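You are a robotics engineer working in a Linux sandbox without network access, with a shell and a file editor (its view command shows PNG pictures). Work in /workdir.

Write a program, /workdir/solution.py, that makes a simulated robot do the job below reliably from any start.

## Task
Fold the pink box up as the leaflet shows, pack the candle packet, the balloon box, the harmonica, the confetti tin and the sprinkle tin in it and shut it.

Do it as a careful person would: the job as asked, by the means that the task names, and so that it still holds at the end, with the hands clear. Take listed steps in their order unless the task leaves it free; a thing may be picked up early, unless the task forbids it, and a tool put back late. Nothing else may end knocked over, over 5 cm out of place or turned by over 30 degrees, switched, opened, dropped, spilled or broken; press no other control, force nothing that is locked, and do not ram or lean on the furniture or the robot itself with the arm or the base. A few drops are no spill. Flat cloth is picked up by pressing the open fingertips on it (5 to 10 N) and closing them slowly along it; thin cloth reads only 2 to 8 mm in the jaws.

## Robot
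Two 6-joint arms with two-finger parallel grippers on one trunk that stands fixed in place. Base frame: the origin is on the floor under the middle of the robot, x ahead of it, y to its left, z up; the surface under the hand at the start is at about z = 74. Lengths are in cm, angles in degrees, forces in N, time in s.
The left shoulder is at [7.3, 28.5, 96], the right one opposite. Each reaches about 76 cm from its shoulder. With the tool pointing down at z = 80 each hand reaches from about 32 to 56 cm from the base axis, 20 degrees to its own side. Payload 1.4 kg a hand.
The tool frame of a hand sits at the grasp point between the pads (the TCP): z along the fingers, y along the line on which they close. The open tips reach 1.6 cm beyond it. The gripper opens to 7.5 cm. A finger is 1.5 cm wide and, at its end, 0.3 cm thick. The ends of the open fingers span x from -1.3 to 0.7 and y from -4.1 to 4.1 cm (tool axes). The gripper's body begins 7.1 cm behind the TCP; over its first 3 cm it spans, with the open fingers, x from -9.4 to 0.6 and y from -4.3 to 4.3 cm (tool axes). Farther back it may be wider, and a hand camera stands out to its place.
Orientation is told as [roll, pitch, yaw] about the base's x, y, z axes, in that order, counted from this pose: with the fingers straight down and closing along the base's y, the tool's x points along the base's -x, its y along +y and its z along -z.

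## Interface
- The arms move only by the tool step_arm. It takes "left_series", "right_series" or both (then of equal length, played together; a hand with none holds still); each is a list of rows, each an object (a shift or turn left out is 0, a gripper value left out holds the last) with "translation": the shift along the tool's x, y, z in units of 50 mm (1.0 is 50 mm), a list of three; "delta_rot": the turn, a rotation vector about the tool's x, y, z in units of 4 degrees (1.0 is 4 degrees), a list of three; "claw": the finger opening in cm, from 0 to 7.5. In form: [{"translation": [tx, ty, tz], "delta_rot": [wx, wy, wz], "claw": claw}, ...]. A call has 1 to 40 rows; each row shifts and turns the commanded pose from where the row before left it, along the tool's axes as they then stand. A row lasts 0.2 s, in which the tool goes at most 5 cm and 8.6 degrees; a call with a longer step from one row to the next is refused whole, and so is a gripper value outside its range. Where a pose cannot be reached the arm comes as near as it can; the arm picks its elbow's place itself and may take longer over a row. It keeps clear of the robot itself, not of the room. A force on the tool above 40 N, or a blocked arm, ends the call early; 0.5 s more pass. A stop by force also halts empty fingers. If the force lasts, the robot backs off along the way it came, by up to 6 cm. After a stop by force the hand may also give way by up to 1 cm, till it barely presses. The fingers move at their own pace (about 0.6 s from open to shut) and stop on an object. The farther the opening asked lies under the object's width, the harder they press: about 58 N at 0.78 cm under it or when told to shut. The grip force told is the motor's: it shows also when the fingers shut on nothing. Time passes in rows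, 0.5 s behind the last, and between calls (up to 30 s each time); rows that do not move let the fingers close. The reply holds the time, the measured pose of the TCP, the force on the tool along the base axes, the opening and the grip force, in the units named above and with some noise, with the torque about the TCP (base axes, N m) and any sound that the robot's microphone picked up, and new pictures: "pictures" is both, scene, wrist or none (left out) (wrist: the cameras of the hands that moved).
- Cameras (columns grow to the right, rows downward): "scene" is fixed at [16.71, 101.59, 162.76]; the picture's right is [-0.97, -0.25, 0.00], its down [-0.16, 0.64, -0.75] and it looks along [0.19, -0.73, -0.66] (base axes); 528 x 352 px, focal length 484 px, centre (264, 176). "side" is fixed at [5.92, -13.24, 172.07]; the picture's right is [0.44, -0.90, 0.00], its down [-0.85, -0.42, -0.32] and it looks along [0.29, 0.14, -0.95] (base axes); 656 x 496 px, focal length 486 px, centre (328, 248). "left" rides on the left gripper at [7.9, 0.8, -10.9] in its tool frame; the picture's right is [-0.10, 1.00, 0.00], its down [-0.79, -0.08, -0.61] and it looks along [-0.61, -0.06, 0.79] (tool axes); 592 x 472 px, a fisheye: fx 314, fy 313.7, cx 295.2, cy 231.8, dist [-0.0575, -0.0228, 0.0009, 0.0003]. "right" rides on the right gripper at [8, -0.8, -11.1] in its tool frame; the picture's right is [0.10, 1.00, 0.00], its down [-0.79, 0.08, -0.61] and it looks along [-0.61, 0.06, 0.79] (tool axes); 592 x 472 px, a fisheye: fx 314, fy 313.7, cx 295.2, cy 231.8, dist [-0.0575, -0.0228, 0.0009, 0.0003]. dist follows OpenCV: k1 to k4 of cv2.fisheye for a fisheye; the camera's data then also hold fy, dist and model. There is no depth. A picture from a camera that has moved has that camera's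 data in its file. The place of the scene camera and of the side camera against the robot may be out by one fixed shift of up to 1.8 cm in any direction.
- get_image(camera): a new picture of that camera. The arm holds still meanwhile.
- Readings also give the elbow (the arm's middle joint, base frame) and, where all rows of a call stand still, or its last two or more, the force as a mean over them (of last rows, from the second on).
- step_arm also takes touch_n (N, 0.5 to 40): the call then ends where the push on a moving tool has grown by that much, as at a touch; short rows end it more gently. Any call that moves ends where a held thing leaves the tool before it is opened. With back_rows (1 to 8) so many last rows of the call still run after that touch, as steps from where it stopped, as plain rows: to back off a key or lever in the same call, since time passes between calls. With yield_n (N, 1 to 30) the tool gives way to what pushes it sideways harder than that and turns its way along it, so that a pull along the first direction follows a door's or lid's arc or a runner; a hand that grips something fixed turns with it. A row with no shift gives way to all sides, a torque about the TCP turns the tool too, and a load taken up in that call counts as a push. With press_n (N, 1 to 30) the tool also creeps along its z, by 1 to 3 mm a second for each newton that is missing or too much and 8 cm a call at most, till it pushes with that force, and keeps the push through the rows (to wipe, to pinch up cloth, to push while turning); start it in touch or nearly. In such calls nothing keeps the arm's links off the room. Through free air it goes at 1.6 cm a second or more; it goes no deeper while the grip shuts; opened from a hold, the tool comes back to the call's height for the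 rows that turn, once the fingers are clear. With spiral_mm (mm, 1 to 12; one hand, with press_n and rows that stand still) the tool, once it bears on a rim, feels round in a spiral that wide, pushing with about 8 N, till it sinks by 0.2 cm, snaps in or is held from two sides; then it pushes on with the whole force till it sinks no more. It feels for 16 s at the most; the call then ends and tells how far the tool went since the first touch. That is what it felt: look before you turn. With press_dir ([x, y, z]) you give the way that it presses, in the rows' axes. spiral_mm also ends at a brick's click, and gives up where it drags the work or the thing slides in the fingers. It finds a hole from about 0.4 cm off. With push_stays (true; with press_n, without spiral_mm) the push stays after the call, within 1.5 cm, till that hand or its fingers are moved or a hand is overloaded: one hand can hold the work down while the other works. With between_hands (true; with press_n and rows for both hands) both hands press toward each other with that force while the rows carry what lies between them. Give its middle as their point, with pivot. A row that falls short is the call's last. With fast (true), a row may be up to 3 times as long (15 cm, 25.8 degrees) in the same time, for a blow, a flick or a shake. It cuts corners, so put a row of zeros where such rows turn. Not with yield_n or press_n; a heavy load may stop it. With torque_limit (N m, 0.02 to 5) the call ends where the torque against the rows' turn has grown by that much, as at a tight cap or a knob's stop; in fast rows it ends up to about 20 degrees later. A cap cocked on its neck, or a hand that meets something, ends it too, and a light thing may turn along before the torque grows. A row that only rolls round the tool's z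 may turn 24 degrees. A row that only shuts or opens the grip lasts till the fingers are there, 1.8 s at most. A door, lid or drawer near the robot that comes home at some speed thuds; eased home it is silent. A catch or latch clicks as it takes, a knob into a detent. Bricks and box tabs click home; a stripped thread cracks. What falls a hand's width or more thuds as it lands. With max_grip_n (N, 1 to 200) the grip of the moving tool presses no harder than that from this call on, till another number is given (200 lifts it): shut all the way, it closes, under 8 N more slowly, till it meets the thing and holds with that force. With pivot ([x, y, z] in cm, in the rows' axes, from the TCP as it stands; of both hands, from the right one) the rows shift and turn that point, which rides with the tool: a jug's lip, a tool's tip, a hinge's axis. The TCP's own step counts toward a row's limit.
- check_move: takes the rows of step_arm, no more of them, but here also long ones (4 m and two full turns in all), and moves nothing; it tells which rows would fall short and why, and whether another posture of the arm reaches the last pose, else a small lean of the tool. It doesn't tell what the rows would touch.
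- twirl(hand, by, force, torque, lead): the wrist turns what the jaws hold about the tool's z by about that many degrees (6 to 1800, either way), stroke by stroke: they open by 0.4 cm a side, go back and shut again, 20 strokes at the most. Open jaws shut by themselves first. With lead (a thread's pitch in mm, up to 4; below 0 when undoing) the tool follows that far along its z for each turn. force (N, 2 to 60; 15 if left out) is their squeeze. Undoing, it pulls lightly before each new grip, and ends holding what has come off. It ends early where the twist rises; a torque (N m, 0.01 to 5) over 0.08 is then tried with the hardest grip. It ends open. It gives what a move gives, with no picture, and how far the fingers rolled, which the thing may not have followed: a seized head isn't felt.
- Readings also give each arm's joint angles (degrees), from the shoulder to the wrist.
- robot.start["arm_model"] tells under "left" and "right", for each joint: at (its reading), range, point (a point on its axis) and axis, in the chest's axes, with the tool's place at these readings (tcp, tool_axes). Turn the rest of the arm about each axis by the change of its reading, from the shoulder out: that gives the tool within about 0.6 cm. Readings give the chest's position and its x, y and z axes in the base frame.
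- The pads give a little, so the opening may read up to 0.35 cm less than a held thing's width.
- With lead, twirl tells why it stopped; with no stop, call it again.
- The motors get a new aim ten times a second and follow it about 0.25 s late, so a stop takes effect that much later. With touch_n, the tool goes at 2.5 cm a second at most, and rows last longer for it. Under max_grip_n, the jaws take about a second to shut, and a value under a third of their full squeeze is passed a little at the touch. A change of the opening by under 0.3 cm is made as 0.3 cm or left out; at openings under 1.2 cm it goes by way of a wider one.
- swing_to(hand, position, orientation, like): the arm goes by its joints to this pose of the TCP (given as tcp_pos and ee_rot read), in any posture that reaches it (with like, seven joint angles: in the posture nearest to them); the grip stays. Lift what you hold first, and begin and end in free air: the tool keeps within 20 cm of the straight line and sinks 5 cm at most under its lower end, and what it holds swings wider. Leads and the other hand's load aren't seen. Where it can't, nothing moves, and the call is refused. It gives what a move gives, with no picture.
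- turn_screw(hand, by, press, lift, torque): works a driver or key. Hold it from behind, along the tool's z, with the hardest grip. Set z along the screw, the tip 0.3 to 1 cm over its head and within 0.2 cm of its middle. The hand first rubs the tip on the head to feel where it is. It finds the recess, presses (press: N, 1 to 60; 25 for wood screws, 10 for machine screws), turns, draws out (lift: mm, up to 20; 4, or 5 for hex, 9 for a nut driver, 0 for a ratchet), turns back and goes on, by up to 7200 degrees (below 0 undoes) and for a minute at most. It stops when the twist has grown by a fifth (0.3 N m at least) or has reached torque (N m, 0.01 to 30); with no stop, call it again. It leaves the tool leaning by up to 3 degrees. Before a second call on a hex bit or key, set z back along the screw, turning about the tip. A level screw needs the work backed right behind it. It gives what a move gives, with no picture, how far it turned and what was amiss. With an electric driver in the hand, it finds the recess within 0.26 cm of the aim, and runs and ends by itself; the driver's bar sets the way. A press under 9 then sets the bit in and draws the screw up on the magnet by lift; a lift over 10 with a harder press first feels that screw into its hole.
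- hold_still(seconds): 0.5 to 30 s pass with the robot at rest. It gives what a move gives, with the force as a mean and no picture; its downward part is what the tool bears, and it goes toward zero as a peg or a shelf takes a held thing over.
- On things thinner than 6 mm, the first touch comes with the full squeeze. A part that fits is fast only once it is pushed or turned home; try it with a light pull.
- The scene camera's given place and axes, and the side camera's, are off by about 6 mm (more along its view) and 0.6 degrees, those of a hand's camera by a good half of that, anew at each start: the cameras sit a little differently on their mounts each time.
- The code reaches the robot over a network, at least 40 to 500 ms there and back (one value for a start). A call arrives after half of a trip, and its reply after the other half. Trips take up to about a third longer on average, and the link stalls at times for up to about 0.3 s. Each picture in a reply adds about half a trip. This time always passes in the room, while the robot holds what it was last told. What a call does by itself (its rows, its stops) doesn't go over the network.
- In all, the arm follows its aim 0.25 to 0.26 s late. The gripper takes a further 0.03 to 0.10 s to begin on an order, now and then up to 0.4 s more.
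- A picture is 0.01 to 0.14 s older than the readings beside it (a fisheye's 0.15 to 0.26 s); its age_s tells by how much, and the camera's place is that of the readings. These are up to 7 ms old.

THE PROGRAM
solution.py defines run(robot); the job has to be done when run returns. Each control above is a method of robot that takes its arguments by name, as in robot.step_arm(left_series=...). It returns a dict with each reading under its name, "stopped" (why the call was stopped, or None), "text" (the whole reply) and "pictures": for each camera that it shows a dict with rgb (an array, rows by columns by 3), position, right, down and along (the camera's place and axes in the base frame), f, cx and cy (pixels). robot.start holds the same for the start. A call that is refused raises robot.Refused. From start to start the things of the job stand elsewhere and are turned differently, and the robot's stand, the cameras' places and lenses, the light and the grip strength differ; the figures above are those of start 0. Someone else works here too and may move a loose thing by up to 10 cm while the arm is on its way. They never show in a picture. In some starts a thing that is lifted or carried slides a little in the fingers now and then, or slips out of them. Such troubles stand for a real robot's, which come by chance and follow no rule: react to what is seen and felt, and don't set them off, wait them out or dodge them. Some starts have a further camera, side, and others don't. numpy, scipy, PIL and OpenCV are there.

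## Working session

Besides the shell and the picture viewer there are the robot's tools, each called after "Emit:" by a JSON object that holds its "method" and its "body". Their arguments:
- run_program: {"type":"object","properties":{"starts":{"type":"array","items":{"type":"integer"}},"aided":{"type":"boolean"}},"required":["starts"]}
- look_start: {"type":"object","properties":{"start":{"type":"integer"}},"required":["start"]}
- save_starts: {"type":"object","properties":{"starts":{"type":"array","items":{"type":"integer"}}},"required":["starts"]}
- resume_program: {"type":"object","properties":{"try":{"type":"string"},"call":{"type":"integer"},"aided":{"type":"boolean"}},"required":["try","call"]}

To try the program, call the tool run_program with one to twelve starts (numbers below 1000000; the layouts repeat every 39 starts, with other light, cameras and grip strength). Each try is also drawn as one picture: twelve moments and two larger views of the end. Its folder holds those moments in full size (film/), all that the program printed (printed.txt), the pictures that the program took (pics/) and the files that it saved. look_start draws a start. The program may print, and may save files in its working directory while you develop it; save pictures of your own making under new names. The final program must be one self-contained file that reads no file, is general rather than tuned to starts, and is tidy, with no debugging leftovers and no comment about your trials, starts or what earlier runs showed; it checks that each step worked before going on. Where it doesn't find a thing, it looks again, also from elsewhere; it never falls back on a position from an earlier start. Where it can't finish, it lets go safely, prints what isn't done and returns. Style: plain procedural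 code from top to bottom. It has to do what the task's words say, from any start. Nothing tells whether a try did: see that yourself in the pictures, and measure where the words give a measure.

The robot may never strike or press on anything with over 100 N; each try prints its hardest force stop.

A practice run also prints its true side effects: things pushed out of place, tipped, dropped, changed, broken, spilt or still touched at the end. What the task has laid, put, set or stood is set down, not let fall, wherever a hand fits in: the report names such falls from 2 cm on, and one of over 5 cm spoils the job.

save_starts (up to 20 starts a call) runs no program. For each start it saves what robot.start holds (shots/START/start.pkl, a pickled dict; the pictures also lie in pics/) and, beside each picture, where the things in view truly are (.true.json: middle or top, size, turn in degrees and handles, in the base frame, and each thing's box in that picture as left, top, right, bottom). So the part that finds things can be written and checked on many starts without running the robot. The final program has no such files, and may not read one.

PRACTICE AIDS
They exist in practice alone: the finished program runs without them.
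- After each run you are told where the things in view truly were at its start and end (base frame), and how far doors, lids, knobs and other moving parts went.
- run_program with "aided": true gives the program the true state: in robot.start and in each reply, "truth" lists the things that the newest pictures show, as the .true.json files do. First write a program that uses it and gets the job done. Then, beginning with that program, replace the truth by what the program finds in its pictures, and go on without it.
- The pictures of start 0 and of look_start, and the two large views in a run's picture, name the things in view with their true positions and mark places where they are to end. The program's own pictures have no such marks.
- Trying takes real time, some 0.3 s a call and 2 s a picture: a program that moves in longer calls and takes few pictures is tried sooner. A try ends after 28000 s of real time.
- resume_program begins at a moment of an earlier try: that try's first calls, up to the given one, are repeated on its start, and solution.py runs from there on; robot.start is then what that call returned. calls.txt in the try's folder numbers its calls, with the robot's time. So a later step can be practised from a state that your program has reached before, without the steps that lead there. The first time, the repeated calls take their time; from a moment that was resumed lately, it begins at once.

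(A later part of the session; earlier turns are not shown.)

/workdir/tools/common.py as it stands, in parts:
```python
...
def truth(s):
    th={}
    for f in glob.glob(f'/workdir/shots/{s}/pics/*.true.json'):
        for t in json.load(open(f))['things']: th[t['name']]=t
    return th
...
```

Emit:
{"method": "resume_program", "body": {"try": "009_start35", "call": 29, "aided": true}}

```text
start 35: the program crashed; ended at 86 s after 4 calls; force stops 0; side effects: bd box front is still touched; picture: runs/014_start35/film.png
truly, at the start (base frame, cm): pink box middle [40.7, 4.7, 74.1], turned 14.0 degrees; candle packet middle [32.0, -19.2, 74.8], turned -130.0 degrees; pink box inside top [40.6, 4.9, 74.3], turned 14.0 degrees; balloon box middle [42.7, -21.8, 74.9], turned 4.0 degrees; harmonica middle [38.5, -31.6, 74.8], turned -1.0 degrees; confetti tin middle [59.4, -16.5, 74.8], turned 159.0 degrees; sprinkle tin middle [50.8, -19.1, 74.9], turned -72.0 degrees; pink box left side middle [29.4, 1.9, 74.1], turned to 0.0 degrees (shut 90.0, open 0.0); pink box left back ear middle [27.4, 10.2, 74.1], turned to 0.0 degrees (shut 90.0, open 0.0); pink box left front ear middle [31.6, -6.6, 74.1], turned to 0.0 degrees (shut 90.0, open 0.0); pink box back wall middle [38.6, 13.1, 74.1], turned to -0.0 degrees (shut 90.0, open 0.0); pink box front wall middle [42.8, -3.7, 74.1], turned to -0.0 degrees (shut 90.0, open 0.0); pink box left lid wing middle [26.2, 18.6, 74.1], turned to 0.0 degrees (shut 90.0, open 0.0); pink box wall top middle [43.3, -5.9, 74.1], turned to -0.0 degrees (shut 90.0, open 0.0); pink box inner wall middle [43.9, -8.1, 74.1], turned to 0.0 degrees (shut 90.0, open 0.0); pink box lid middle [36.6, 20.9, 74.1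], turned to -0.0 degrees (shut 90.0, open 0.0)
truly, at the end (base frame, cm): pink box middle [40.7, 4.7, 74.2], turned 14.0 degrees; candle packet middle [32.0, -19.2, 74.8], turned -130.0 degrees; pink box inside top [40.6, 4.9, 74.3], turned 14.0 degrees; balloon box middle [42.7, -21.8, 74.9], turned 4.0 degrees; harmonica middle [38.5, -31.6, 74.8], turned -1.0 degrees; confetti tin middle [59.4, -16.5, 74.8], turned 159.0 degrees; sprinkle tin middle [50.8, -19.1, 74.9], turned -72.0 degrees; pink box front wall middle [42.8, -3.7, 74.1], turned to -0.0 degrees (shut 90.0, open 0.0); pink box wall top middle [43.3, -5.9, 74.1], turned to 0.0 degrees (shut 90.0, open 0.0); pink box inner wall middle [43.9, -8.1, 74.2], turned to -0.0 degrees (shut 90.0, open 0.0); pink box right front ear middle [54.1, -1.0, 74.2], turned to 0.0 degrees (shut 90.0, open 0.0); pink box left back ear middle [27.4, 10.2, 74.2], turned to -0.0 degrees (shut 90.0, open 0.0); pink box right side middle [52.0, 7.5, 74.1], turned to 0.0 degrees (shut 90.0, open 0.0); pink box left side middle [29.4, 1.9, 74.2], turned to -0.0 degrees (shut 90.0, open 0.0); pink box back wall middle [38.6, 13.1, 74.2], turned to -0.0 degrees (shut 90.0, open 0.0); pink box left front ear middle [31.6, -6.6, 74.2], turned to 0.0 degrees (shut 90.0, open 0.0)
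truly, parts that move: pink box left side turns from 90 (shut) to 0 (open) degrees: 0 at the start, 0 to 0 on the way, -0 at the end; pink box left back ear turns from 90 (shut) to 0 (open) degrees: 0 at the start, 0 to 0 on the way, -0 at the end; pink box left front ear turns from 90 (shut) to 0 (open) degrees: 0 at the start, 0 to 0 on the way, 0 at the end; pink box back wall turns from 90 (shut) to 0 (open) degrees: -0 at the start, -0 to -0 on the way, -0 at the end; pink box front wall turns from 90 (shut) to 0 (open) degrees: -0 at the start, -0 to -0 on the way, -0 at the end; pink box left lid wing turns from 90 (shut) to 0 (open) degrees: 0 at the start, 0 to 0 on the way, 0 at the end; pink box wall top turns from 90 (shut) to 0 (open) degrees: -0 at the start, -0 to -0 on the way, 0 at the end; pink box inner wall turns from 90 (shut) to 0 (open) degrees: 0 at the start, 0 to 0 on the way, -0 at the end
hold (3.7, (4, -9), (0, 15, 0))
hold aim [ 4.   -8.99 -1.75] is [ 3.74 -8.99  0.12] F [-0.82 -0.83  6.6 ] 0.0  ([40.7, 4.7, 74.2], 14.0, 0)
Traceback (most recent call last):
  File "solution.py", line 9, in run
    move(h,bx(R,[-14.5,Y,8],pt),bx(R,[-14.5,Y,1.5],pt));move(h,bx(R,[-14.5,Y,-.3],pt),step=.5,pictures='both');rep('down',h,pt)
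    ~~~~^^^^^^^^^^^^^^^^^^^^^^^^^^^^^^^^^^^^^^^^^^^^^^^
  File "/workdir/dev/core.py", line 61, in move
    return play({h:path},{h:claw},rest,**opts)
  File "/workdir/dev/core.py", line 56, in play
    if S['now']['stopped'] or short: raise RuntimeError(f"STOP {S['now']['stopped']} {short}")
                                     ^^^^^^^^^^^^^^^^^^^^^^^^^^^^^^^^^^^^^^^^^^^^^^^^^^^^^^^^^
RuntimeError: STOP None ['row 15 (row 15: the arm would meet the other arm; short by 1.0 cm and 2.0 degrees)']
```

```bash
cd /workdir; cat dev/core.py; cat solution.py
```

```text
import numpy as np,cv2,pickle
from box import *
HANDS=('left','right')
TABLE=74.
PLAY=np.array([.25,.75,.5,.45,.45,.45])
BACKLASH=np.array([-.15,-.05,0,0,-.05,-.05])
TIPS=np.array([[.62,-3.9,1.55],[.62,3.9,1.55]])
S={}
robot=None
def begin(r):
    global robot
    robot=r;S['now']=r.start;S['shots']=[];S['ang']={}
    for h in HANDS:
        q=read_q(h);S[h]=dict(off=np.zeros(6),mount=MOUNT[h],cmd=T_of(h,q),aim=T_of(h,q),lead=np.zeros(6),claw=7.5,way=np.zeros(6),tips=[])
def T_of(h,q): p,R=fk(h,q);return frame(R,p)
def q_of(h,T): return ik(h,T[:3,3],T[:3,:3])
def read_q(h):
    q=ik(h,*pose(S['now'],h));j=joints(S['now'],h)
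    return q if q is not None and np.abs(q-j).max()<.5 else j
def true_q(h): return read_q(h)+S[h]['off']+BACKLASH*S[h]['way']
def where(h): return T_of(h,true_q(h))
def gap(A,B): return np.linalg.norm(A[:3,3]-B[:3,3]),np.degrees(Ro.from_matrix(A[:3,:3].T@B[:3,:3]).magnitude())
def blend(A,B,s,about=(0,0,1.5)):
    R=A[:3,:3]@Ro.from_rotvec(s*Ro.from_matrix(A[:3,:3].T@B[:3,:3]).as_rotvec()).as_matrix()
    return frame(R,(1-s)*put(A,about)+s*put(B,about)-R@about)
def spread(A,goals,step,spin=5.):
    out=[]
    for B in goals:
        d,a=gap(A,B);n=max(1,int(np.ceil(max(d/step,a/spin))))
        out+=[blend(A,B,(i+1)/n) for i in range(n)];A=B
    return out
def sync(h):
    a=S[h];q=read_q(h);T=T_of(h,q)
    S['now']=robot.swing_to(hand=h,position=T[:3,3].tolist(),orientation=eul(T[:3,:3]).tolist(),like=np.insert(q,2,0).tolist())
    a['cmd']=T;a['lead']=np.zeros(6);a['aim']=T_of(h,q+a['off'])
def row(A,B):
    D=inv(A)@B
    return {'translation':(D[:3,3]/5).tolist(),'delta_rot':(np.degrees(Ro.from_matrix(D[:3,:3]).as_rotvec())/4).tolist()}
def play(paths,claws={},rest=1,**opts):
    """Plays one pose per row for each hand, leading each joint by its friction."""
    n=max(len(p) for p in paths.values())+rest;rows={}
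    for h,path in paths.items():
        a=S[h];q0=q_of(h,a['aim']);rows[h]=[];cl=claws.get(h)
        for i in range(n):
            T=path[min(i,len(path)-1)] if path else a['aim'];q=q_of(h,T)
            if margin(q)<0: raise RuntimeError(f'{h} cannot reach {np.round(T[:3,3],1)} {q}')
            a['lead']=np.clip(a['lead']+6*(q-q0),-PLAY,PLAY);q0=q
            C=T_of(h,q-a['off']+a['lead']*(1-BACKLASH/PLAY));rows[h].append(row(a['cmd'],C));a['cmd']=C;a['aim']=T
            c=cl[i] if np.ndim(cl) and i<len(cl) else cl if cl is not None and not np.ndim(cl) and i==0 else None
            if c is not None: rows[h][-1]['claw']=a['claw']=float(np.clip(c,0,7.5))
        a['way']=a['lead']/PLAY
    for i in range(0,n,40):
        k={h+'_series':r[i:i+40] for h,r in rows.items()}
        S['now']=robot.step_arm(**k,**opts)
        short=[v for k,v in S['now'].items() if 'out of reach' in k]
        if S['now']['stopped'] or short: raise RuntimeError(f"STOP {S['now']['stopped']} {short}")
    return True
def move(h,*goals,step=3.,claw=None,rest=1,**opts):
    path=spread(S[h]['aim'],goals,step)
    if step>1 and len(path)>1: path[-1:]=[blend(path[-2],path[-1],s) for s in (.6,.9,1)]
    return play({h:path},{h:claw},rest,**opts)
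def picture(c): return robot.get_image(camera=c)['pictures'][c]
def eye(h): return where(h)@S[h]['mount']
def shoot(h):
    pic=picture(h);B=S['box'];C,_,found,e=fit(pic,inv(B)@eye(h),{})
    rms=np.sqrt(np.mean(e**2)) if len(e) else 9
    if S[h]['claw']>7.4: S[h]['tips'].append(tip_pixels(pic,h))
    S[h]['lens']={k:v for k,v in pic.items() if k not in('rgb','pink')}
    if len(e)>70 and rms<1.1:
        P=np.concatenate([f[1] for f in found]);q=np.concatenate([f[2] for f in found]);n=np.concatenate([f[3] for f in found])
        S['shots'].append(dict(h=h,q=read_q(h)+BACKLASH*S[h]['way'],P=P[::2],px=q[::2],n=n[::2]))
    return len(e),round(float(rms),2)
def calibrate():
    B0=S['box'];shots=S['shots'];N=len(shots)
    def parts(x): return {h:(x[12*i:12*i+6],MOUNT[h]@frame(turn(x[12*i+9:12*i+12]),x[12*i+6:12*i+9])) for i,h in enumerate(HANDS)},B0@frame(rz(x[26]),[x[24],x[25],0])
    def res(x):
        arms,B=parts(x);o=[x[:24]/np.tile([2,2,2,2,2,3,.3,.3,.3,.4,.4,.4],2),x[24:27]/10]
        for s in shots:
            off,M=arms[s['h']];C=inv(B)@T_of(s['h'],s['q']+off)@M
            o.append(((proj(S[s['h']]['lens'],C,s['P'])-s['px'])*s['n']).sum(1)/6)
        for h in HANDS:
            if S[h]['tips']: o.append((proj(S[h]['lens'],arms[h][1],TIPS)-np.median(S[h]['tips'],0)).ravel()/.7)
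        return np.concatenate(o)
    r=least_squares(res,np.zeros(27));arms,S['box']=parts(r.x)
    for h in HANDS:
        a=S[h];q=q_of(h,a['aim'])-a['off'];a['off'],a['mount']=arms[h];a['aim']=T_of(h,q+a['off'])
    return r
def tool(az,lean=0,tilt=0,spin=0): return rz(az)@ry(-lean)@rx(tilt)@rz(spin)@DOWN
def bearing(h,p): return np.degrees(np.arctan2(p[1]+30*SG[h],p[0]-6))
def at(R,p,point=(0,0,1.55)): return frame(R,np.asarray(p,float)-R@np.asarray(point,float))
def park(h): move(h,frame(tool(0),[30,-38*SG[h],96]),step=3.4)
def survey():
    for h in HANDS: sync(h)
    park('right')
    for h in HANDS:
        for (x,y,z,lean,tilt,spin) in [(2,3,14,0,0,0),(0,0,8,10,25,55),(3,8,9,30,-25,-55),(0,-5,7,0,-25,50),(2,2,8,35,20,-20),(-3,3,8,5,10,-65)]:
            p=put(S['box'],[x,y,z])
            while margin(q_of(h,T:=frame(tool(bearing(h,p),lean,tilt,spin),p)))<8 and lean<70: lean+=5
            move(h,T,step=3.4,rest=2);print(h,lean,shoot(h))
        r=calibrate();park(h)
    print(np.round(r.x,2),np.round(S['box'][:3,3],2),np.degrees(np.arctan2(S['box'][1,0],S['box'][0,0])))
def save(name):
    S['now']={k:v for k,v in S['now'].items() if k!='pictures'}
    pickle.dump(S,open(name+'.ck','wb'));print('CK',name,robot.n,S['now'].get('time_s'))
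def restore(r,path):
    global robot
    robot=r;S.update(pickle.load(open('/workdir/runs/'+path+'.ck','rb')))
    if 'left_tcp_pos' in r.start: S['now']=r.start
def truth(): return {t['name'].replace('pink box ',''):t for t in S['now'].get('truth',[])}
def angs():
    short=lambda n:''.join(w[0] for w in n.split()) if ' ' in n else n
    return ' '.join(f"{short(n)}={t['now']:.0f}" for n,t in sorted(truth().items()) if 'now' in t and abs(t['now'])>.5)
def bpose():
    b=truth().get('pink box');return (b['centre'],b['yaw'],b['tilt']) if b else None
def rep(tag,h,pt=(0,0,1.6)):
    I=inv(S['box']);n=S['now']
    print(tag,'aim',put(I@S[h]['aim'],pt),'is',put(I@where(h),pt),'F',I[:3,:3]@n.get(h+'_mean force',n[h+'_contact_force']),n[h+'_grip_width'],angs(),bpose())
def bx(R,p,pt=(0,0,1.6)): return S['box']@at(R,p,pt)
def byaw(): return np.degrees(np.arctan2(S['box'][1,0],S['box'][0,0]))

def chainlinks(h,q):
    g=SG[h];A=rz(g*q[0]);p2=np.array([6.,-30.*g,96.])+A@[2,0,0];B=A@ry(q[1]);p3=p2+B@[0,0,26.4];C=B@ry(q[2]-90);p4=p3+C@[24.5,0,6.]
    D=C@ry(q[3]);F=D@rz(-g*(q[4]-90))@rx(g*q[5])
    return [frame(C,p3),frame(D,p4),frame(F@T0,p4+D@[7.4,0,0]+F@[16.63,0,-4.4])]
BALLS=[np.array([(x,0,5+x/24,4.) for x in np.linspace(2,24.5,7)]),np.array([(7.4,0,5,4.3),(3.5,0,3,3.8),(7.4,0,0,4.2)]),
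 np.array([(-4.4,0,-13,3.5),(-4.4,0,-10,3.5),*[(x,y,-8.5,2.2) for x in(-7.5,-4.4,-1.3) for y in(-3,3)],(8,0,-11.5,2.5),(4,0,-12,1.5),(-2,0,-4.5,2.5),(-.7,0,-1.5,1.3)])]
RADII=np.concatenate([b[:,3] for b in BALLS])
def balls(h,q): return np.concatenate([put(T,b[:,:3]) for T,b in zip(chainlinks(h,q),BALLS)])
def clearance(A,B): return float((np.linalg.norm(A[:,None]-B[None],axis=2)-RADII[:,None]-RADII[None]).min())
def other(h): return HANDS[h=='left']
def best_hold(h,spots,poses):
    O=[balls(other(h),q_of(other(h),T)) for T in poses];best=[]
    for p in spots:
        w=put(S['box'],[*p,.3])
        for lean in(0,15,30):
            for tilt in(-30,-15,0,15,30):
                for spin in(-80,-40,0,40,80):
                    T=at(tool(bearing(h,w),lean,tilt,spin),w);q=q_of(h,T)
                    if margin(q)<10: continue
                    b=balls(h,q)
                    if (b[:-2,2]-RADII[:-2]).min()<TABLE+3 or (b[7:,0]-RADII[7:]).min()<18: continue
                    best.append((min(4,min(clearance(b,o) for o in O))-.02*(abs(lean)+abs(tilt))-.003*abs(spin),p,(lean,tilt,spin),T))
    best.sort(key=lambda t:-t[0]);print('hold',best[0][:3]);return best[0][3]
def shift(T,d): return frame(T[:3,:3],T[:3,3]+d)
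def hold(h,T,depth=2.):
    move(h,shift(T,[0,0,9]),shift(T,[0,0,1.5]),claw=0);move(h,shift(T,[0,0,-depth]),step=.7)
def above(h,T,dz):
    """T raised by dz, leaning outward as far as the reach needs."""
    az=bearing(h,T[:3,3]);tip=put(T,[0,0,1.6])+[0,0,dz]
    for lean in range(0,60,3):
        U=at(rz(az)@ry(-lean)@rz(-az)@T[:3,:3],tip,(0,0,1.6));q=q_of(h,U)
        if q is not None and q[2]>35 and margin(q)>3: return U
    return shift(T,[0,0,dz])
def glide(h,T):
    """Rows that go to T in joint space."""
    a,b=q_of(h,S[h]['aim']),q_of(h,T);fine=[T_of(h,a+(b-a)*s) for s in np.linspace(0,1,21)]
    n=int(max(max(d/3.4,t/5.) for d,t in map(gap,fine,fine[1:]))*20)+1
    return [T_of(h,a+(b-a)*s/n) for s in [*range(1,n),n-.4,n-.1,n]]
def travel(h,T,claw=None,**k): return play({h:glide(h,T)},{h:claw},**k)
def hold(h,T,depth=2.):
    travel(h,above(h,T,9),claw=0);move(h,shift(T,[0,0,1.5]));move(h,shift(T,[0,0,-depth]),step=.7)
import sys; sys.path.insert(0,'/workdir/dev')
from core import *; from rec import Rec
np.set_printoptions(precision=2,suppress=True,linewidth=160)
def run(robot):
    restore(Rec(robot),'009_start35/cal')
    h='left';R=tool(-90,0,10);pt=(-.2,-3.75,1.6)
    hold('right',best_hold('right',[(x,y) for x in(0,4,8) for y in(-9,-5)],[bx(R,[-14.5,3,0],pt),bx(R,[-7.5,3,2],pt)]));rep('hold','right')
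    Y=3
    move(h,bx(R,[-14.5,Y,8],pt),bx(R,[-14.5,Y,1.5],pt));move(h,bx(R,[-14.5,Y,-.3],pt),step=.5,pictures='both');rep('down',h,pt)
    for x in (-13.8,-13.3,-12.8): move(h,bx(R,[x,Y,-.2],pt),step=.3);rep(x,h,pt)
    for a,r in [(8,3.1),(16,3.1),(25,3.1),(40,3.1),(55,3),(70,3),(90,3)]:
        move(h,bx(R,[-9.65-r*np.cos(np.radians(a)),Y,r*np.sin(np.radians(a))],pt),step=.3,pictures='both' if a in(25,90) else 'none');rep(a,h,pt)
    move(h,bx(R,[-14,Y,3],pt),step=.5);rep('back',h,pt)
    S['now']=robot.hold_still(seconds=5);rep('wait',h,pt)
    for x in (-8.5,-7.5):
        move(h,bx(R,[x,Y,2.2],pt),step=.5);rep(x,h,pt)
        move(h,bx(R,[-13,Y,2.2],pt),step=.5);rep('back',h,pt)
```

```bash
cd /workdir; cat dev/kin.py; cat dev/box.py; cat dev/rec.py; cat tools/dry.py; ls tools runs start0/pics
```

```text
import numpy as np
from scipy.spatial.transform import Rotation as Ro
DOWN=np.diag([-1.,1.,-1.])
T0=np.array([[0,0,1.],[0,1,0],[-1,0,0]])
SG={'left':-1,'right':1}
LIM=np.array([[-148,173],[-88,118],[2,175],[-88,88],[2,178],[-118,118.]])
def rx(a): a=np.radians(a);c,s=np.cos(a),np.sin(a);return np.array([[1,0,0],[0,c,-s],[0,s,c]])
def ry(a): a=np.radians(a);c,s=np.cos(a),np.sin(a);return np.array([[c,0,s],[0,1,0],[-s,0,c]])
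def rz(a): a=np.radians(a);c,s=np.cos(a),np.sin(a);return np.array([[c,-s,0],[s,c,0],[0,0,1]])
def rot(e): return rz(e[2])@ry(e[1])@rx(e[0])@DOWN
def eul(R): return Ro.from_matrix(R@DOWN).as_euler('xyz',degrees=True)
def chain(h,q):
    g=SG[h];A=rz(g*q[0]);o=np.array([6.,-30.*g,96.])
    p2=o+A@[2,0,0];B=A@ry(q[1]);p3=p2+B@[0,0,26.4];C=B@ry(q[2]-90);p4=p3+C@[24.5,0,6.]
    D=C@ry(q[3]);p5=p4+D@[7.4,0,0];E=D@rz(-g*(q[4]-90));F=E@rx(g*q[5])
    pts=np.array([o,p2,p3,p4,p5,p5]);ax=np.array([[0,0,g],A[:,1],A[:,1],A[:,1],-g*D[:,2],g*E[:,0]])
    return p5+F@[16.63,0,-4.4],F@T0,pts,ax
def fk(h,q): return chain(h,q)[:2]
def jac(h,q):
    p,R,pts,ax=chain(h,q)
    return np.vstack([np.cross(ax,p-pts).T,ax.T])
def ik(h,p,R):
    g=SG[h];F=R@T0.T;W=np.asarray(p)-F@[16.63,0,-4.4]-[6.,-30.*g,96.]
    yaw=np.degrees(np.arctan2(W[1],W[0]));G=rz(-yaw)@F
    a5=np.degrees(np.arcsin(np.clip(G[1,0],-1,1)));ph=np.degrees(np.arctan2(-G[2,0],G[0,0]))
    if ph<-100: ph+=360
    X=(ry(ph)@rz(a5)).T@G;a6=np.degrees(np.arctan2(X[2,1],X[1,1]))
    u=np.hypot(W[0],W[1])-2-7.4*np.cos(np.radians(ph));v=W[2]+7.4*np.sin(np.radians(ph))
    L1,L2=26.4,np.hypot(24.5,6);c=(u*u+v*v-L1*L1-L2*L2)/(2*L1*L2)
    if abs(c)>1: return None
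    e=np.arccos(c);q2=np.degrees(np.arctan2(u,v)-np.arctan2(L2*np.sin(e),L1+L2*np.cos(e)))
    q3=np.degrees(e+np.arctan2(6,24.5))
    return np.array([g*yaw,q2,q3,ph-q2-q3+90,90-g*a5,g*a6])
def margin(q): return -99 if q is None else float(np.min(np.minimum(q-LIM[:,0],LIM[:,1]-q)))
def pose(r,h): return np.array(r[h+'_tcp_pos'],float),rot(r[h+'_ee_rot'])
def joints(r,h): return np.delete(np.array(r[h+'_joint angles'],float),2)
import numpy as np,cv2
from scipy.spatial.transform import Rotation as Ro
from scipy.optimize import least_squares
from scipy.ndimage import map_coordinates
from kin import *
THICK=.26
def mirror(half): return half+[(-x,y) for x,y in half[::-1]]
# name: parent, a point of the crease, its direction, outline
PANELS={'base':(None,(0,0),(1,0),mirror([(9.65,-6.65),(9.65,6.65)])),
 'front':('base',(0,-6.65),(-1,0),mirror([(9.75,-6.65),(9.75,-10.57)])),
 'top':('front',(0,-10.57),(-1,0),mirror([(9.35,-10.57),(9.35,-11.24)])),
 'inner':('top',(0,-11.24),(-1,0),mirror([(9.3,-11.24),(9.1,-14.95),(7.1,-14.95),(6.9,-15.28),(3.8,-15.28),(3.6,-14.95)])),
 'back':('base',(0,6.65),(1,0),mirror([(9.55,6.65),(9.55,10.57)])),
 'lid':('back',(0,10.57),(1,0),mirror([(9.1,10.57),(9.1,22.89)])),
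 'flap':('lid',(0,22.89),(1,0),mirror([(8.45,22.89),(7.35,25.9)]))}
for s,k in ((-1,'L'),(1,'R')):
    m=lambda pts:[(s*x,y) for x,y in pts]
    PANELS['side'+k]=('base',(s*9.65,0),(0,-s),m([(9.65,-6.33),(13.55,-6.33),(13.55,6.33),(9.65,6.33)]))
    PANELS['fear'+k]=('side'+k,(0,-6.33),(-1,0),m([(9.95,-6.33),(9.95,-11.25),(12.4,-11.25),(13.35,-9.4),(13.35,-6.33)]))
    PANELS['bear'+k]=('side'+k,(0,6.33),(1,0),m([(9.9,6.33),(13.3,6.33),(13.3,8.9),(12.3,10.85),(9.9,10.85)]))
    PANELS['wing'+k]=('lid',(s*9.22,0),(0,-s),m([(9.1,11.1),(10.2,11.7),(11.3,13.),(12.1,14.7),(12.1,21.05),(9.1,22.2)]))
def frame(R=np.eye(3),p=(0,0,0)):
    T=np.eye(4);T[:3,:3]=R;T[:3,3]=p;return T
def put(T,P): return np.asarray(P,float)@T[:3,:3].T+T[:3,3]
def inv(T): return frame(T[:3,:3].T,-T[:3,:3].T@T[:3,3])
def turn(v): return Ro.from_rotvec(np.radians(v)).as_matrix()
def fold(ang):
    T={}
    for n,(par,p,a,_) in PANELS.items():
        if par is None: T[n]=np.eye(4);continue
        R=turn(np.array([*a,0])*ang.get(n,0.));p=np.array([*p,THICK/2]);T[n]=T[par]@frame(R,p-R@p)
    return T
def proj(pic,T,P):
    d=(P-T[:3,3])@T[:3,:3]
    x,y,z=d[...,0],d[...,1],d[...,2]
    if pic.get('model')=='fisheye':
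        r=np.hypot(x,y)+1e-9; t=np.minimum(np.arctan2(r,z),1.45); k=pic['dist']
        td=t*(1+k[0]*t**2+k[1]*t**4+k[2]*t**6+k[3]*t**8)
        return np.stack([pic['cx']+pic['f']*td*x/r,pic['cy']+pic['fy']*td*y/r],-1)
    return np.stack([pic['cx']+pic['f']*x/z,pic['cy']+pic['f']*y/z],-1)
def rays(pic,q):
    q=np.asarray(q,float);x=(q[...,0]-pic['cx'])/pic['f'];y=(q[...,1]-pic['cy'])/pic.get('fy',pic['f'])
    if pic.get('model')!='fisheye': return np.stack([x,y,np.ones_like(x)],-1)
    r=np.hypot(x,y)+1e-9;t=r.copy();k=pic['dist']
    for _ in range(12): t=r/(1+k[0]*t**2+k[1]*t**4+k[2]*t**6+k[3]*t**8);t=np.minimum(t,1.45)
    return np.stack([np.sin(t)*x/r,np.sin(t)*y/r,np.cos(t)],-1)
def cam(pic):
    u,_,v=np.linalg.svd(np.array([pic['right'],pic['down'],pic['along']],float).T)
    return frame(u@v,pic['position'])
def rim():
    out={}
    for n,(_,_,_,poly) in PANELS.items():
        poly=np.array(poly);area=np.sum(poly[:,0]*np.roll(poly[:,1],-1)-poly[:,1]*np.roll(poly[:,0],-1))
        if area<0: poly=poly[::-1]
        P=[];D=[];ring=[]
        for a,b in zip(poly,np.roll(poly,-1,0)):
            l=np.linalg.norm(b-a);k=max(1,int(l/.45))
            ring+=[a+(b-a)*i/k for i in range(k)]
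            if l>1: P+=[a+(b-a)*(i+.5)/k for i in range(k)];D+=[(b-a)/l]*k
        out[n]=(np.array(ring),np.array(P),np.array(D))
    return out
RIM=rim()
def lift(P,z): return np.c_[P,np.full(len(P),z)]
def silhouette(pic,C,F):
    mask=np.zeros(pic['rgb'].shape[:2],np.uint8)
    for n,(ring,_,_) in RIM.items():
        for z in (0,THICK/2,THICK):
            cv2.fillPoly(mask,[np.round(proj(pic,C,put(F[n],lift(ring,z)))*16).astype(np.int32)],1,shift=4)
    return mask
def pinkness(rgb):
    f=cv2.GaussianBlur(rgb.astype(np.float32),(0,0),.8)
    return f[...,0]-f[...,1]
def edges(pic,C,ang,w):
    """Silhouette points of the model with the pink edge found across each."""
    F=fold(ang);mask=silhouette(pic,C,F);f=pic.setdefault('pink',pinkness(pic['rgb']));out=[]
    for name,(_,P,D) in RIM.items():
        P3=lift(P,THICK);D3=lift(D,0);N3=np.c_[D[:,1],-D[:,0],np.zeros(len(P))];c=put(inv(F[name]),C[:3,3])
        P3[(((c-P3)*N3).sum(1)>0)==(c[2]>0),2]=0.
        at=lambda X:proj(pic,C,put(F[name],X))
        q=at(P3);t=at(P3+.1*D3)-q;t/=np.linalg.norm(t,axis=1)[:,None]+1e-9;n=np.c_[t[:,1],-t[:,0]]
        sm=lambda d:map_coordinates(mask,(q+d*n).T[::-1],order=0,cval=1)
        a,b=(sm(3)|sm(6)),(sm(-3)|sm(-6));n[a>b]*=-1;use=a!=b
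        s=np.arange(-w-4,w+4.01,.5);xy=q[:,None]+s[None,:,None]*n[:,None]
        v=map_coordinates(f,[xy[...,1],xy[...,0]],order=1)
        g=(v[:,:-4]-v[:,4:])[:,5:-5];k=np.clip(g.argmax(1),1,g.shape[1]-2);i=np.arange(len(P))
        d=np.minimum(g[i,k-1]-2*g[i,k]+g[i,k+1],-1e-3);off=s[k+7]+.5*np.clip(.5*(g[i,k-1]-g[i,k+1])/d,-1,1)
        ok=use&(v[i,k+1]>15)&(v[i,k+13]<-10)
        if ok.any(): out.append((name,P3[ok],(q+off[:,None]*n)[ok],n[ok]))
    return out
def nudge(C,x): return frame(turn(x[3:6])@C[:3,:3],C[:3,3]+x[:3])
def misfit(pic,C,ang,found):
    F=fold(ang)
    return np.concatenate([((proj(pic,C,put(F[name],P))-q)*n).sum(1) for name,P,q,n in found]+[np.zeros(0)])
def fit(pic,C,ang,free={},widths=(25,20,12,6,4,3),sp=2.,sr=4.):
    x=np.zeros(6+len(free));sig=np.r_[[sp]*3,[sr]*3,list(free.values())]
    cur=lambda x:(nudge(C,x),{**ang,**{n:ang.get(n,0)+v for n,v in zip(free,x[6:])}})
    for w in widths:
        found=edges(pic,*cur(x),w)
        r=least_squares(lambda x:np.r_[misfit(pic,*cur(x),found),2*x/sig],x,loss='soft_l1',f_scale=w/6);x=r.x
    e=misfit(pic,*cur(x),found)
    return (*cur(x),found,e)
def draw(pic,C,ang,found=()):
    im=pic['rgb'].copy();F=fold(ang)
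    for n,(ring,_,_) in RIM.items():
        cv2.polylines(im,[np.round(proj(pic,C,put(F[n],lift(ring,THICK/2)))*16).astype(np.int32)],True,(0,0,255),1,cv2.LINE_AA,4)
    for _,_,q,_ in found:
        for a in q: cv2.circle(im,tuple(int(round(v)) for v in a),1,(255,255,0),-1)
    return im
MOUNT={h:frame(np.linalg.qr(np.array([[.098*g,.995,0],[-.788,.078*g,-.611],[-.609,.06*g,.791]]).T)[0],(8.03,-.78*g,-11.05)) for h,g in SG.items()}
for h in SG:
    R=MOUNT[h][:3,:3];R*=np.sign([R[1,0],-R[0,1],R[2,2]])
def tip_pixels(pic,h):
    g=cv2.GaussianBlur(pic['rgb'].astype(np.float32).max(2),(0,0),.7);out=[]
    for cx,cy in {'left':[(217,197),(378,185)],'right':[(213,186),(374,198)]}[h]:
        w=cv2.resize(g[cy-24:cy+40,cx-32:cx+32],None,fx=4,fy=4,interpolation=cv2.INTER_CUBIC)
        dark=np.percentile(w[200:],15);m=w<(dark+np.median(w[:120]))/2
        n,lab,st,_=cv2.connectedComponentsWithStats(m.astype(np.uint8));k=1+st[1:,4].argmax()
        v,u=np.nonzero(lab==k);top=v<v.min()+12
        out.append([cx-32+(u[top].mean()+.5)/4-.5,cy-24+(v[top].mean()+.5)/4-.5])
    return np.array(out)
import pickle, time
class Rec:
    """Records all calls into log.pkl in the run folder."""
    def __init__(s, robot):
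        s.r=robot; s.start=robot.start; s.Refused=robot.Refused; s.f=open('log.pkl','wb'); s.n=0
        s.note('start',None,robot.start)
    def note(s,name,args,rep):
        pickle.dump((name,args,rep),s.f); s.f.flush()
    def __getattr__(s,name):
        fn=getattr(s.r,name)
        def call(**k):
            rep=fn(**k); s.n+=1; s.note(name,k,rep); return rep
        return call
def load(path):
    out=[]
    with open(path+'/log.pkl','rb') as f:
        while True:
            try: out.append(pickle.load(f))
            except EOFError: return out
"""Kinematics-only dry run of solution.py from a checkpoint."""
import sys,os,runpy;sys.path.insert(0,'/workdir/dev')
os.chdir('/workdir/tmp')
import core,numpy as np
from core import *
class Fake:
    Refused=RuntimeError
    start={}
    def reply(s):
        r=dict(S['now']);r['stopped']=None
        for h in HANDS:
            T=S[h]['cmd'];r[h+'_tcp_pos']=T[:3,3];r[h+'_ee_rot']=eul(T[:3,:3]);r[h+'_joint angles']=np.insert(q_of(h,T),2,0);r[h+'_grip_width']=S[h]['claw']
        B=[balls(h,q_of(h,S[h]['aim'])) for h in HANDS];c=clearance(*B)
        if c<0: print('  !! arms',round(c,1))
        for h,b in zip(HANDS,B):
            if (b[:-2,2]-RADII[:-2]).min()<TABLE+.5: print('  !! table',h)
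            if (b[7:,0]-RADII[7:]).min()<17: print('  !! body',h)
        return r
    def step_arm(s,**k):
        for n,rows in k.items():
            if n.endswith('series'):
                for r in rows: assert np.linalg.norm(r['translation'])<1 and np.linalg.norm(r['delta_rot'])<2.14,r
        return s.reply()
    def hold_still(s,**k): return s.reply()
    def swing_to(s,**k): return s.reply()
    def get_image(s,camera): return {'pictures':{camera:None}}
core.DRY=True
runpy.run_path('/workdir/solution.py')['run'](Fake())
runs:
003_start15
004_start4
005_start4
006_start4
007_start29
007_start35
008_start35
009_start35
010_start35
011_start35
012_start35
013_start35
014_start35

start0/pics:
000_left.json
000_left.png
000_right.json
000_right.png
000_scene.json
000_scene.png
000_side.json
000_side.png

tools:
avg.py
coll.py
coll2.py
coll3.py
common.py
dry.py
geo.py
kin_check.py
mont.py
summ.py
t1.py
t2.py
t3.py
t4.py
t5.py
t6.py
t7.py
```

View /workdir/start0/pics/000_side.png

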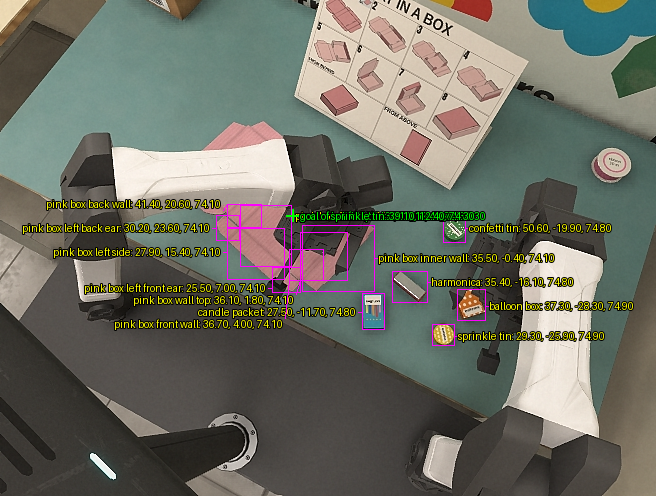

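View /workdir/start0/pics/000_scene.png

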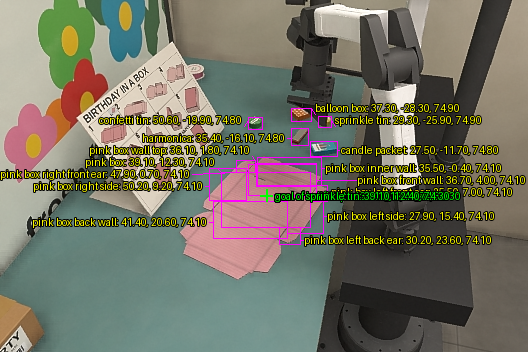

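```bash
cd /workdir; cat tools/common.py; python -c "
import sys;sys.path.insert(0,'tools')
from common import *
import numpy as np
for s in range(39):
    t=truth(s)
    t={x['name']:x for x in t} if isinstance(t,list) else t
    b=[v for k,v in t.items() if k=='pink box' or k.endswith('pink box')][0]
    print(s,b.get('centre'),b.get('yaw'),end=' | ')
    for n in ['candle packet','balloon box','harmonica','confetti tin','sprinkle tin']:
        v=t.get(n)
        print(n[:4],None if v is None else np.round(v['centre'][:2]).astype(int).tolist(),end=' ')
    print()
"
```

```text
import json,pickle,glob,numpy as np,cv2
from PIL import Image
def truth(s):
    th={}
    for f in glob.glob(f'/workdir/shots/{s}/pics/*.true.json'):
        for t in json.load(open(f))['things']: th[t['name']]=t
    return th
def start(s): return pickle.load(open(f'/workdir/shots/{s}/start.pkl','rb'))
def project(pic,P):
    P=np.asarray(P,float); d=P-np.array(pic['position'])
    x=d@np.array(pic['right']);y=d@np.array(pic['down']);z=d@np.array(pic['along'])
    if pic.get('model')=='fisheye':
        r=np.hypot(x,y)+1e-9; t=np.arctan2(r,z); k=pic['dist']
        td=t*(1+k[0]*t**2+k[1]*t**4+k[2]*t**6+k[3]*t**8)
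        return np.stack([pic['cx']+pic['f']*td*x/r,pic['cy']+pic['fy']*td*y/r],-1)
    return np.stack([pic['cx']+pic['f']*x/z,pic['cy']+pic['f']*y/z],-1)
def ortho(pic,c,yaw,xr,yr,ppc,z):
    y=np.radians(yaw);R=np.array([[np.cos(y),-np.sin(y)],[np.sin(y),np.cos(y)]])
    u,v=np.meshgrid(np.arange(xr[0],xr[1],1/ppc),np.arange(yr[1],yr[0],-1/ppc))
    p=np.stack([u,v],-1)@R.T+np.array(c[:2])
    P=np.concatenate([p,np.full(u.shape+(1,),z)],-1)
    q=project(pic,P).astype(np.float32)
    return cv2.remap(pic['rgb'],q[...,0],q[...,1],cv2.INTER_CUBIC)
0 [39.1, 12.3, 74.1] -16.0 | cand [28, -12] ball [37, -28] harm [35, -16] conf [51, -20] spri [29, -26] 
1 [54.2, 20.1, 74.1] 21.0 | cand [36, 10] ball [47, -11] harm [49, -23] conf [34, -20] spri [45, 0] 
2 [53.9, 19.8, 74.1] 22.0 | cand [62, -1] ball [71, -16] harm [53, -18] conf [42, -15] spri [50, -7] 
3 [45.5, 26.0, 74.1] 29.0 | cand [58, 2] ball [45, -6] harm [33, -5] conf [26, 22] spri [25, 3] 
4 [44.4, 20.5, 74.1] -10.0 | cand [57, -2] ball [51, -14] harm [46, -2] conf [31, 2] spri [34, -8] 
5 [33.4, 11.0, 74.1] 23.0 | cand [34, -20] ball [52, -17] harm [41, -10] conf [51, -5] spri [37, -31] 
6 [46.6, 12.7, 74.1] 3.0 | cand [50, -9] ball [61, -14] harm [51, -32] conf [66, 3] spri [52, -23] 
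7 [39.3, 15.7, 74.1] -24.0 | cand [35, -29] ball [39, -13] harm [48, -7] conf [55, -14] spri [46, -15] 
8 [50.4, 13.6, 74.1] 1.0 | cand [50, -11] ball [41, -10] harm [59, -7] conf [61, -15] spri [68, 4] 
9 [43.0, 14.3, 74.1] 13.0 | cand [36, -11] ball [54, -14] harm [43, -22] conf [27, -4] spri [43, -7] 
10 [41.7, 27.8, 74.1] -35.0 | cand [33, -8] ball [58, 8] harm [49, 1] conf [55, -9] spri [29, 3] 
11 [52.3, 17.3, 74.1] 11.0 | cand [57, -16] ball [72, -3] harm [47, -5] conf [60, -7] spri [37, -6] 
12 [40.7, 16.5, 74.1] 10.0 | cand [49, -4] ball [30, -21] harm [38, -6] conf [29, -7] spri [43, -16] 
13 [35.5, 22.9, 74.1] 31.0 | cand [38, -6] ball [51, -6] harm [23, 4] conf [55, 3] spri [54, -14] 
14 [49.1, 17.9, 74.1] -3.0 | cand [50, -26] ball [35, -26] harm [26, -12] conf [52, -10] spri [37, -10] 
15 [41.8, 34.5, 74.1] 8.0 | cand [29, -8] ball [50, -2] harm [36, 7] conf [28, 3] spri [38, 0] 
16 [39.3, 19.4, 74.1] 14.0 | cand [41, -24] ball [59, -4] harm [46, -7] conf [30, -10] spri [50, -22] 
17 [45.9, 14.9, 74.1] 26.0 | cand [41, -16] ball [46, -28] harm [30, -4] conf [54, -12] spri [39, -8] 
18 [39.1, 25.1, 74.1] 3.0 | cand [44, -13] ball [37, -25] harm [57, 14] conf [56, 3] spri [43, -3] 
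19 [49.8, 16.7, 74.1] -7.0 | cand [33, -4] ball [29, -22] harm [36, -17] conf [24, -7] spri [56, -15] 
20 [37.0, 20.3, 74.1] 32.0 | cand [32, -18] ball [26, -6] harm [35, -2] conf [24, 3] spri [50, -3] 
21 [50.2, 31.0, 74.1] -2.0 | cand [39, -4] ball [43, 8] harm [52, -14] conf [56, -5] spri [47, -3] 
22 [40.5, 13.4, 74.1] 6.0 | cand [33, -19] ball [46, -16] harm [25, -3] conf [46, -6] spri [36, -8] 
23 [33.2, 10.0, 74.1] -7.0 | cand [21, -25] ball [47, -20] harm [39, -24] conf [36, -14] spri [29, -16] 
24 [43.0, 28.1, 74.1] -34.0 | cand [33, -10] ball [55, -4] harm [30, 2] conf [48, 5] spri [54, 4] 
25 [43.1, 27.7, 74.1] -11.0 | cand [60, -13] ball [45, 6] harm [43, -3] conf [54, 8] spri [31, 2] 
26 [50.6, 25.1, 74.1] 16.0 | cand [64, 5] ball [52, -1] harm [41, -11] conf [58, -18] spri [40, 5] 
27 [52.2, 7.9, 74.1] -31.0 | cand [40, -18] ball [54, -19] harm [35, -6] conf [35, -25] spri [42, -31] 
28 [36.2, 16.2, 74.1] -14.0 | cand [40, -17] ball [47, -7] harm [24, -20] conf [23, -3] spri [30, -5] 
29 [38.6, 8.0, 74.1] 23.0 | cand [37, -24] ball [45, -15] harm [25, -14] conf [34, -14] spri [58, -4] 
30 [35.7, 21.6, 74.1] 19.0 | cand [39, -21] ball [30, -3] harm [21, -4] conf [42, 1] spri [18, 11] 
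31 [53.1, 26.2, 74.1] -36.0 | cand [56, -18] ball [59, -1] harm [46, -4] conf [43, -20] spri [67, 3] 
32 [44.0, 9.8, 74.1] 15.0 | cand [54, -30] ball [54, -12] harm [36, -12] conf [40, -21] spri [52, -21] 
33 [46.0, 4.4, 74.1] -6.0 | cand [48, -19] ball [60, -29] harm [62, -12] conf [63, -5] spri [72, -8] 
34 [48.1, 20.3, 74.1] 14.0 | cand [53, -19] ball [65, -16] harm [33, -10] conf [47, -4] spri [68, -2] 
35 [40.7, 4.7, 74.1] 14.0 | cand [32, -19] ball [43, -22] harm [38, -32] conf [59, -16] spri [51, -19] 
36 [39.3, 12.9, 74.1] -30.0 | cand [32, -22] ball [28, -10] harm [51, -27] conf [54, -10] spri [44, -12] 
37 [50.3, 18.0, 74.1] -9.0 | cand [38, -11] ball [52, -17] harm [44, -30] conf [49, -6] spri [67, -7] 
38 [46.7, 13.3, 74.1] 0.0 | cand [41, -16] ball [56, -26] harm [52, -10] conf [64, -19] spri [43, -8] 
```

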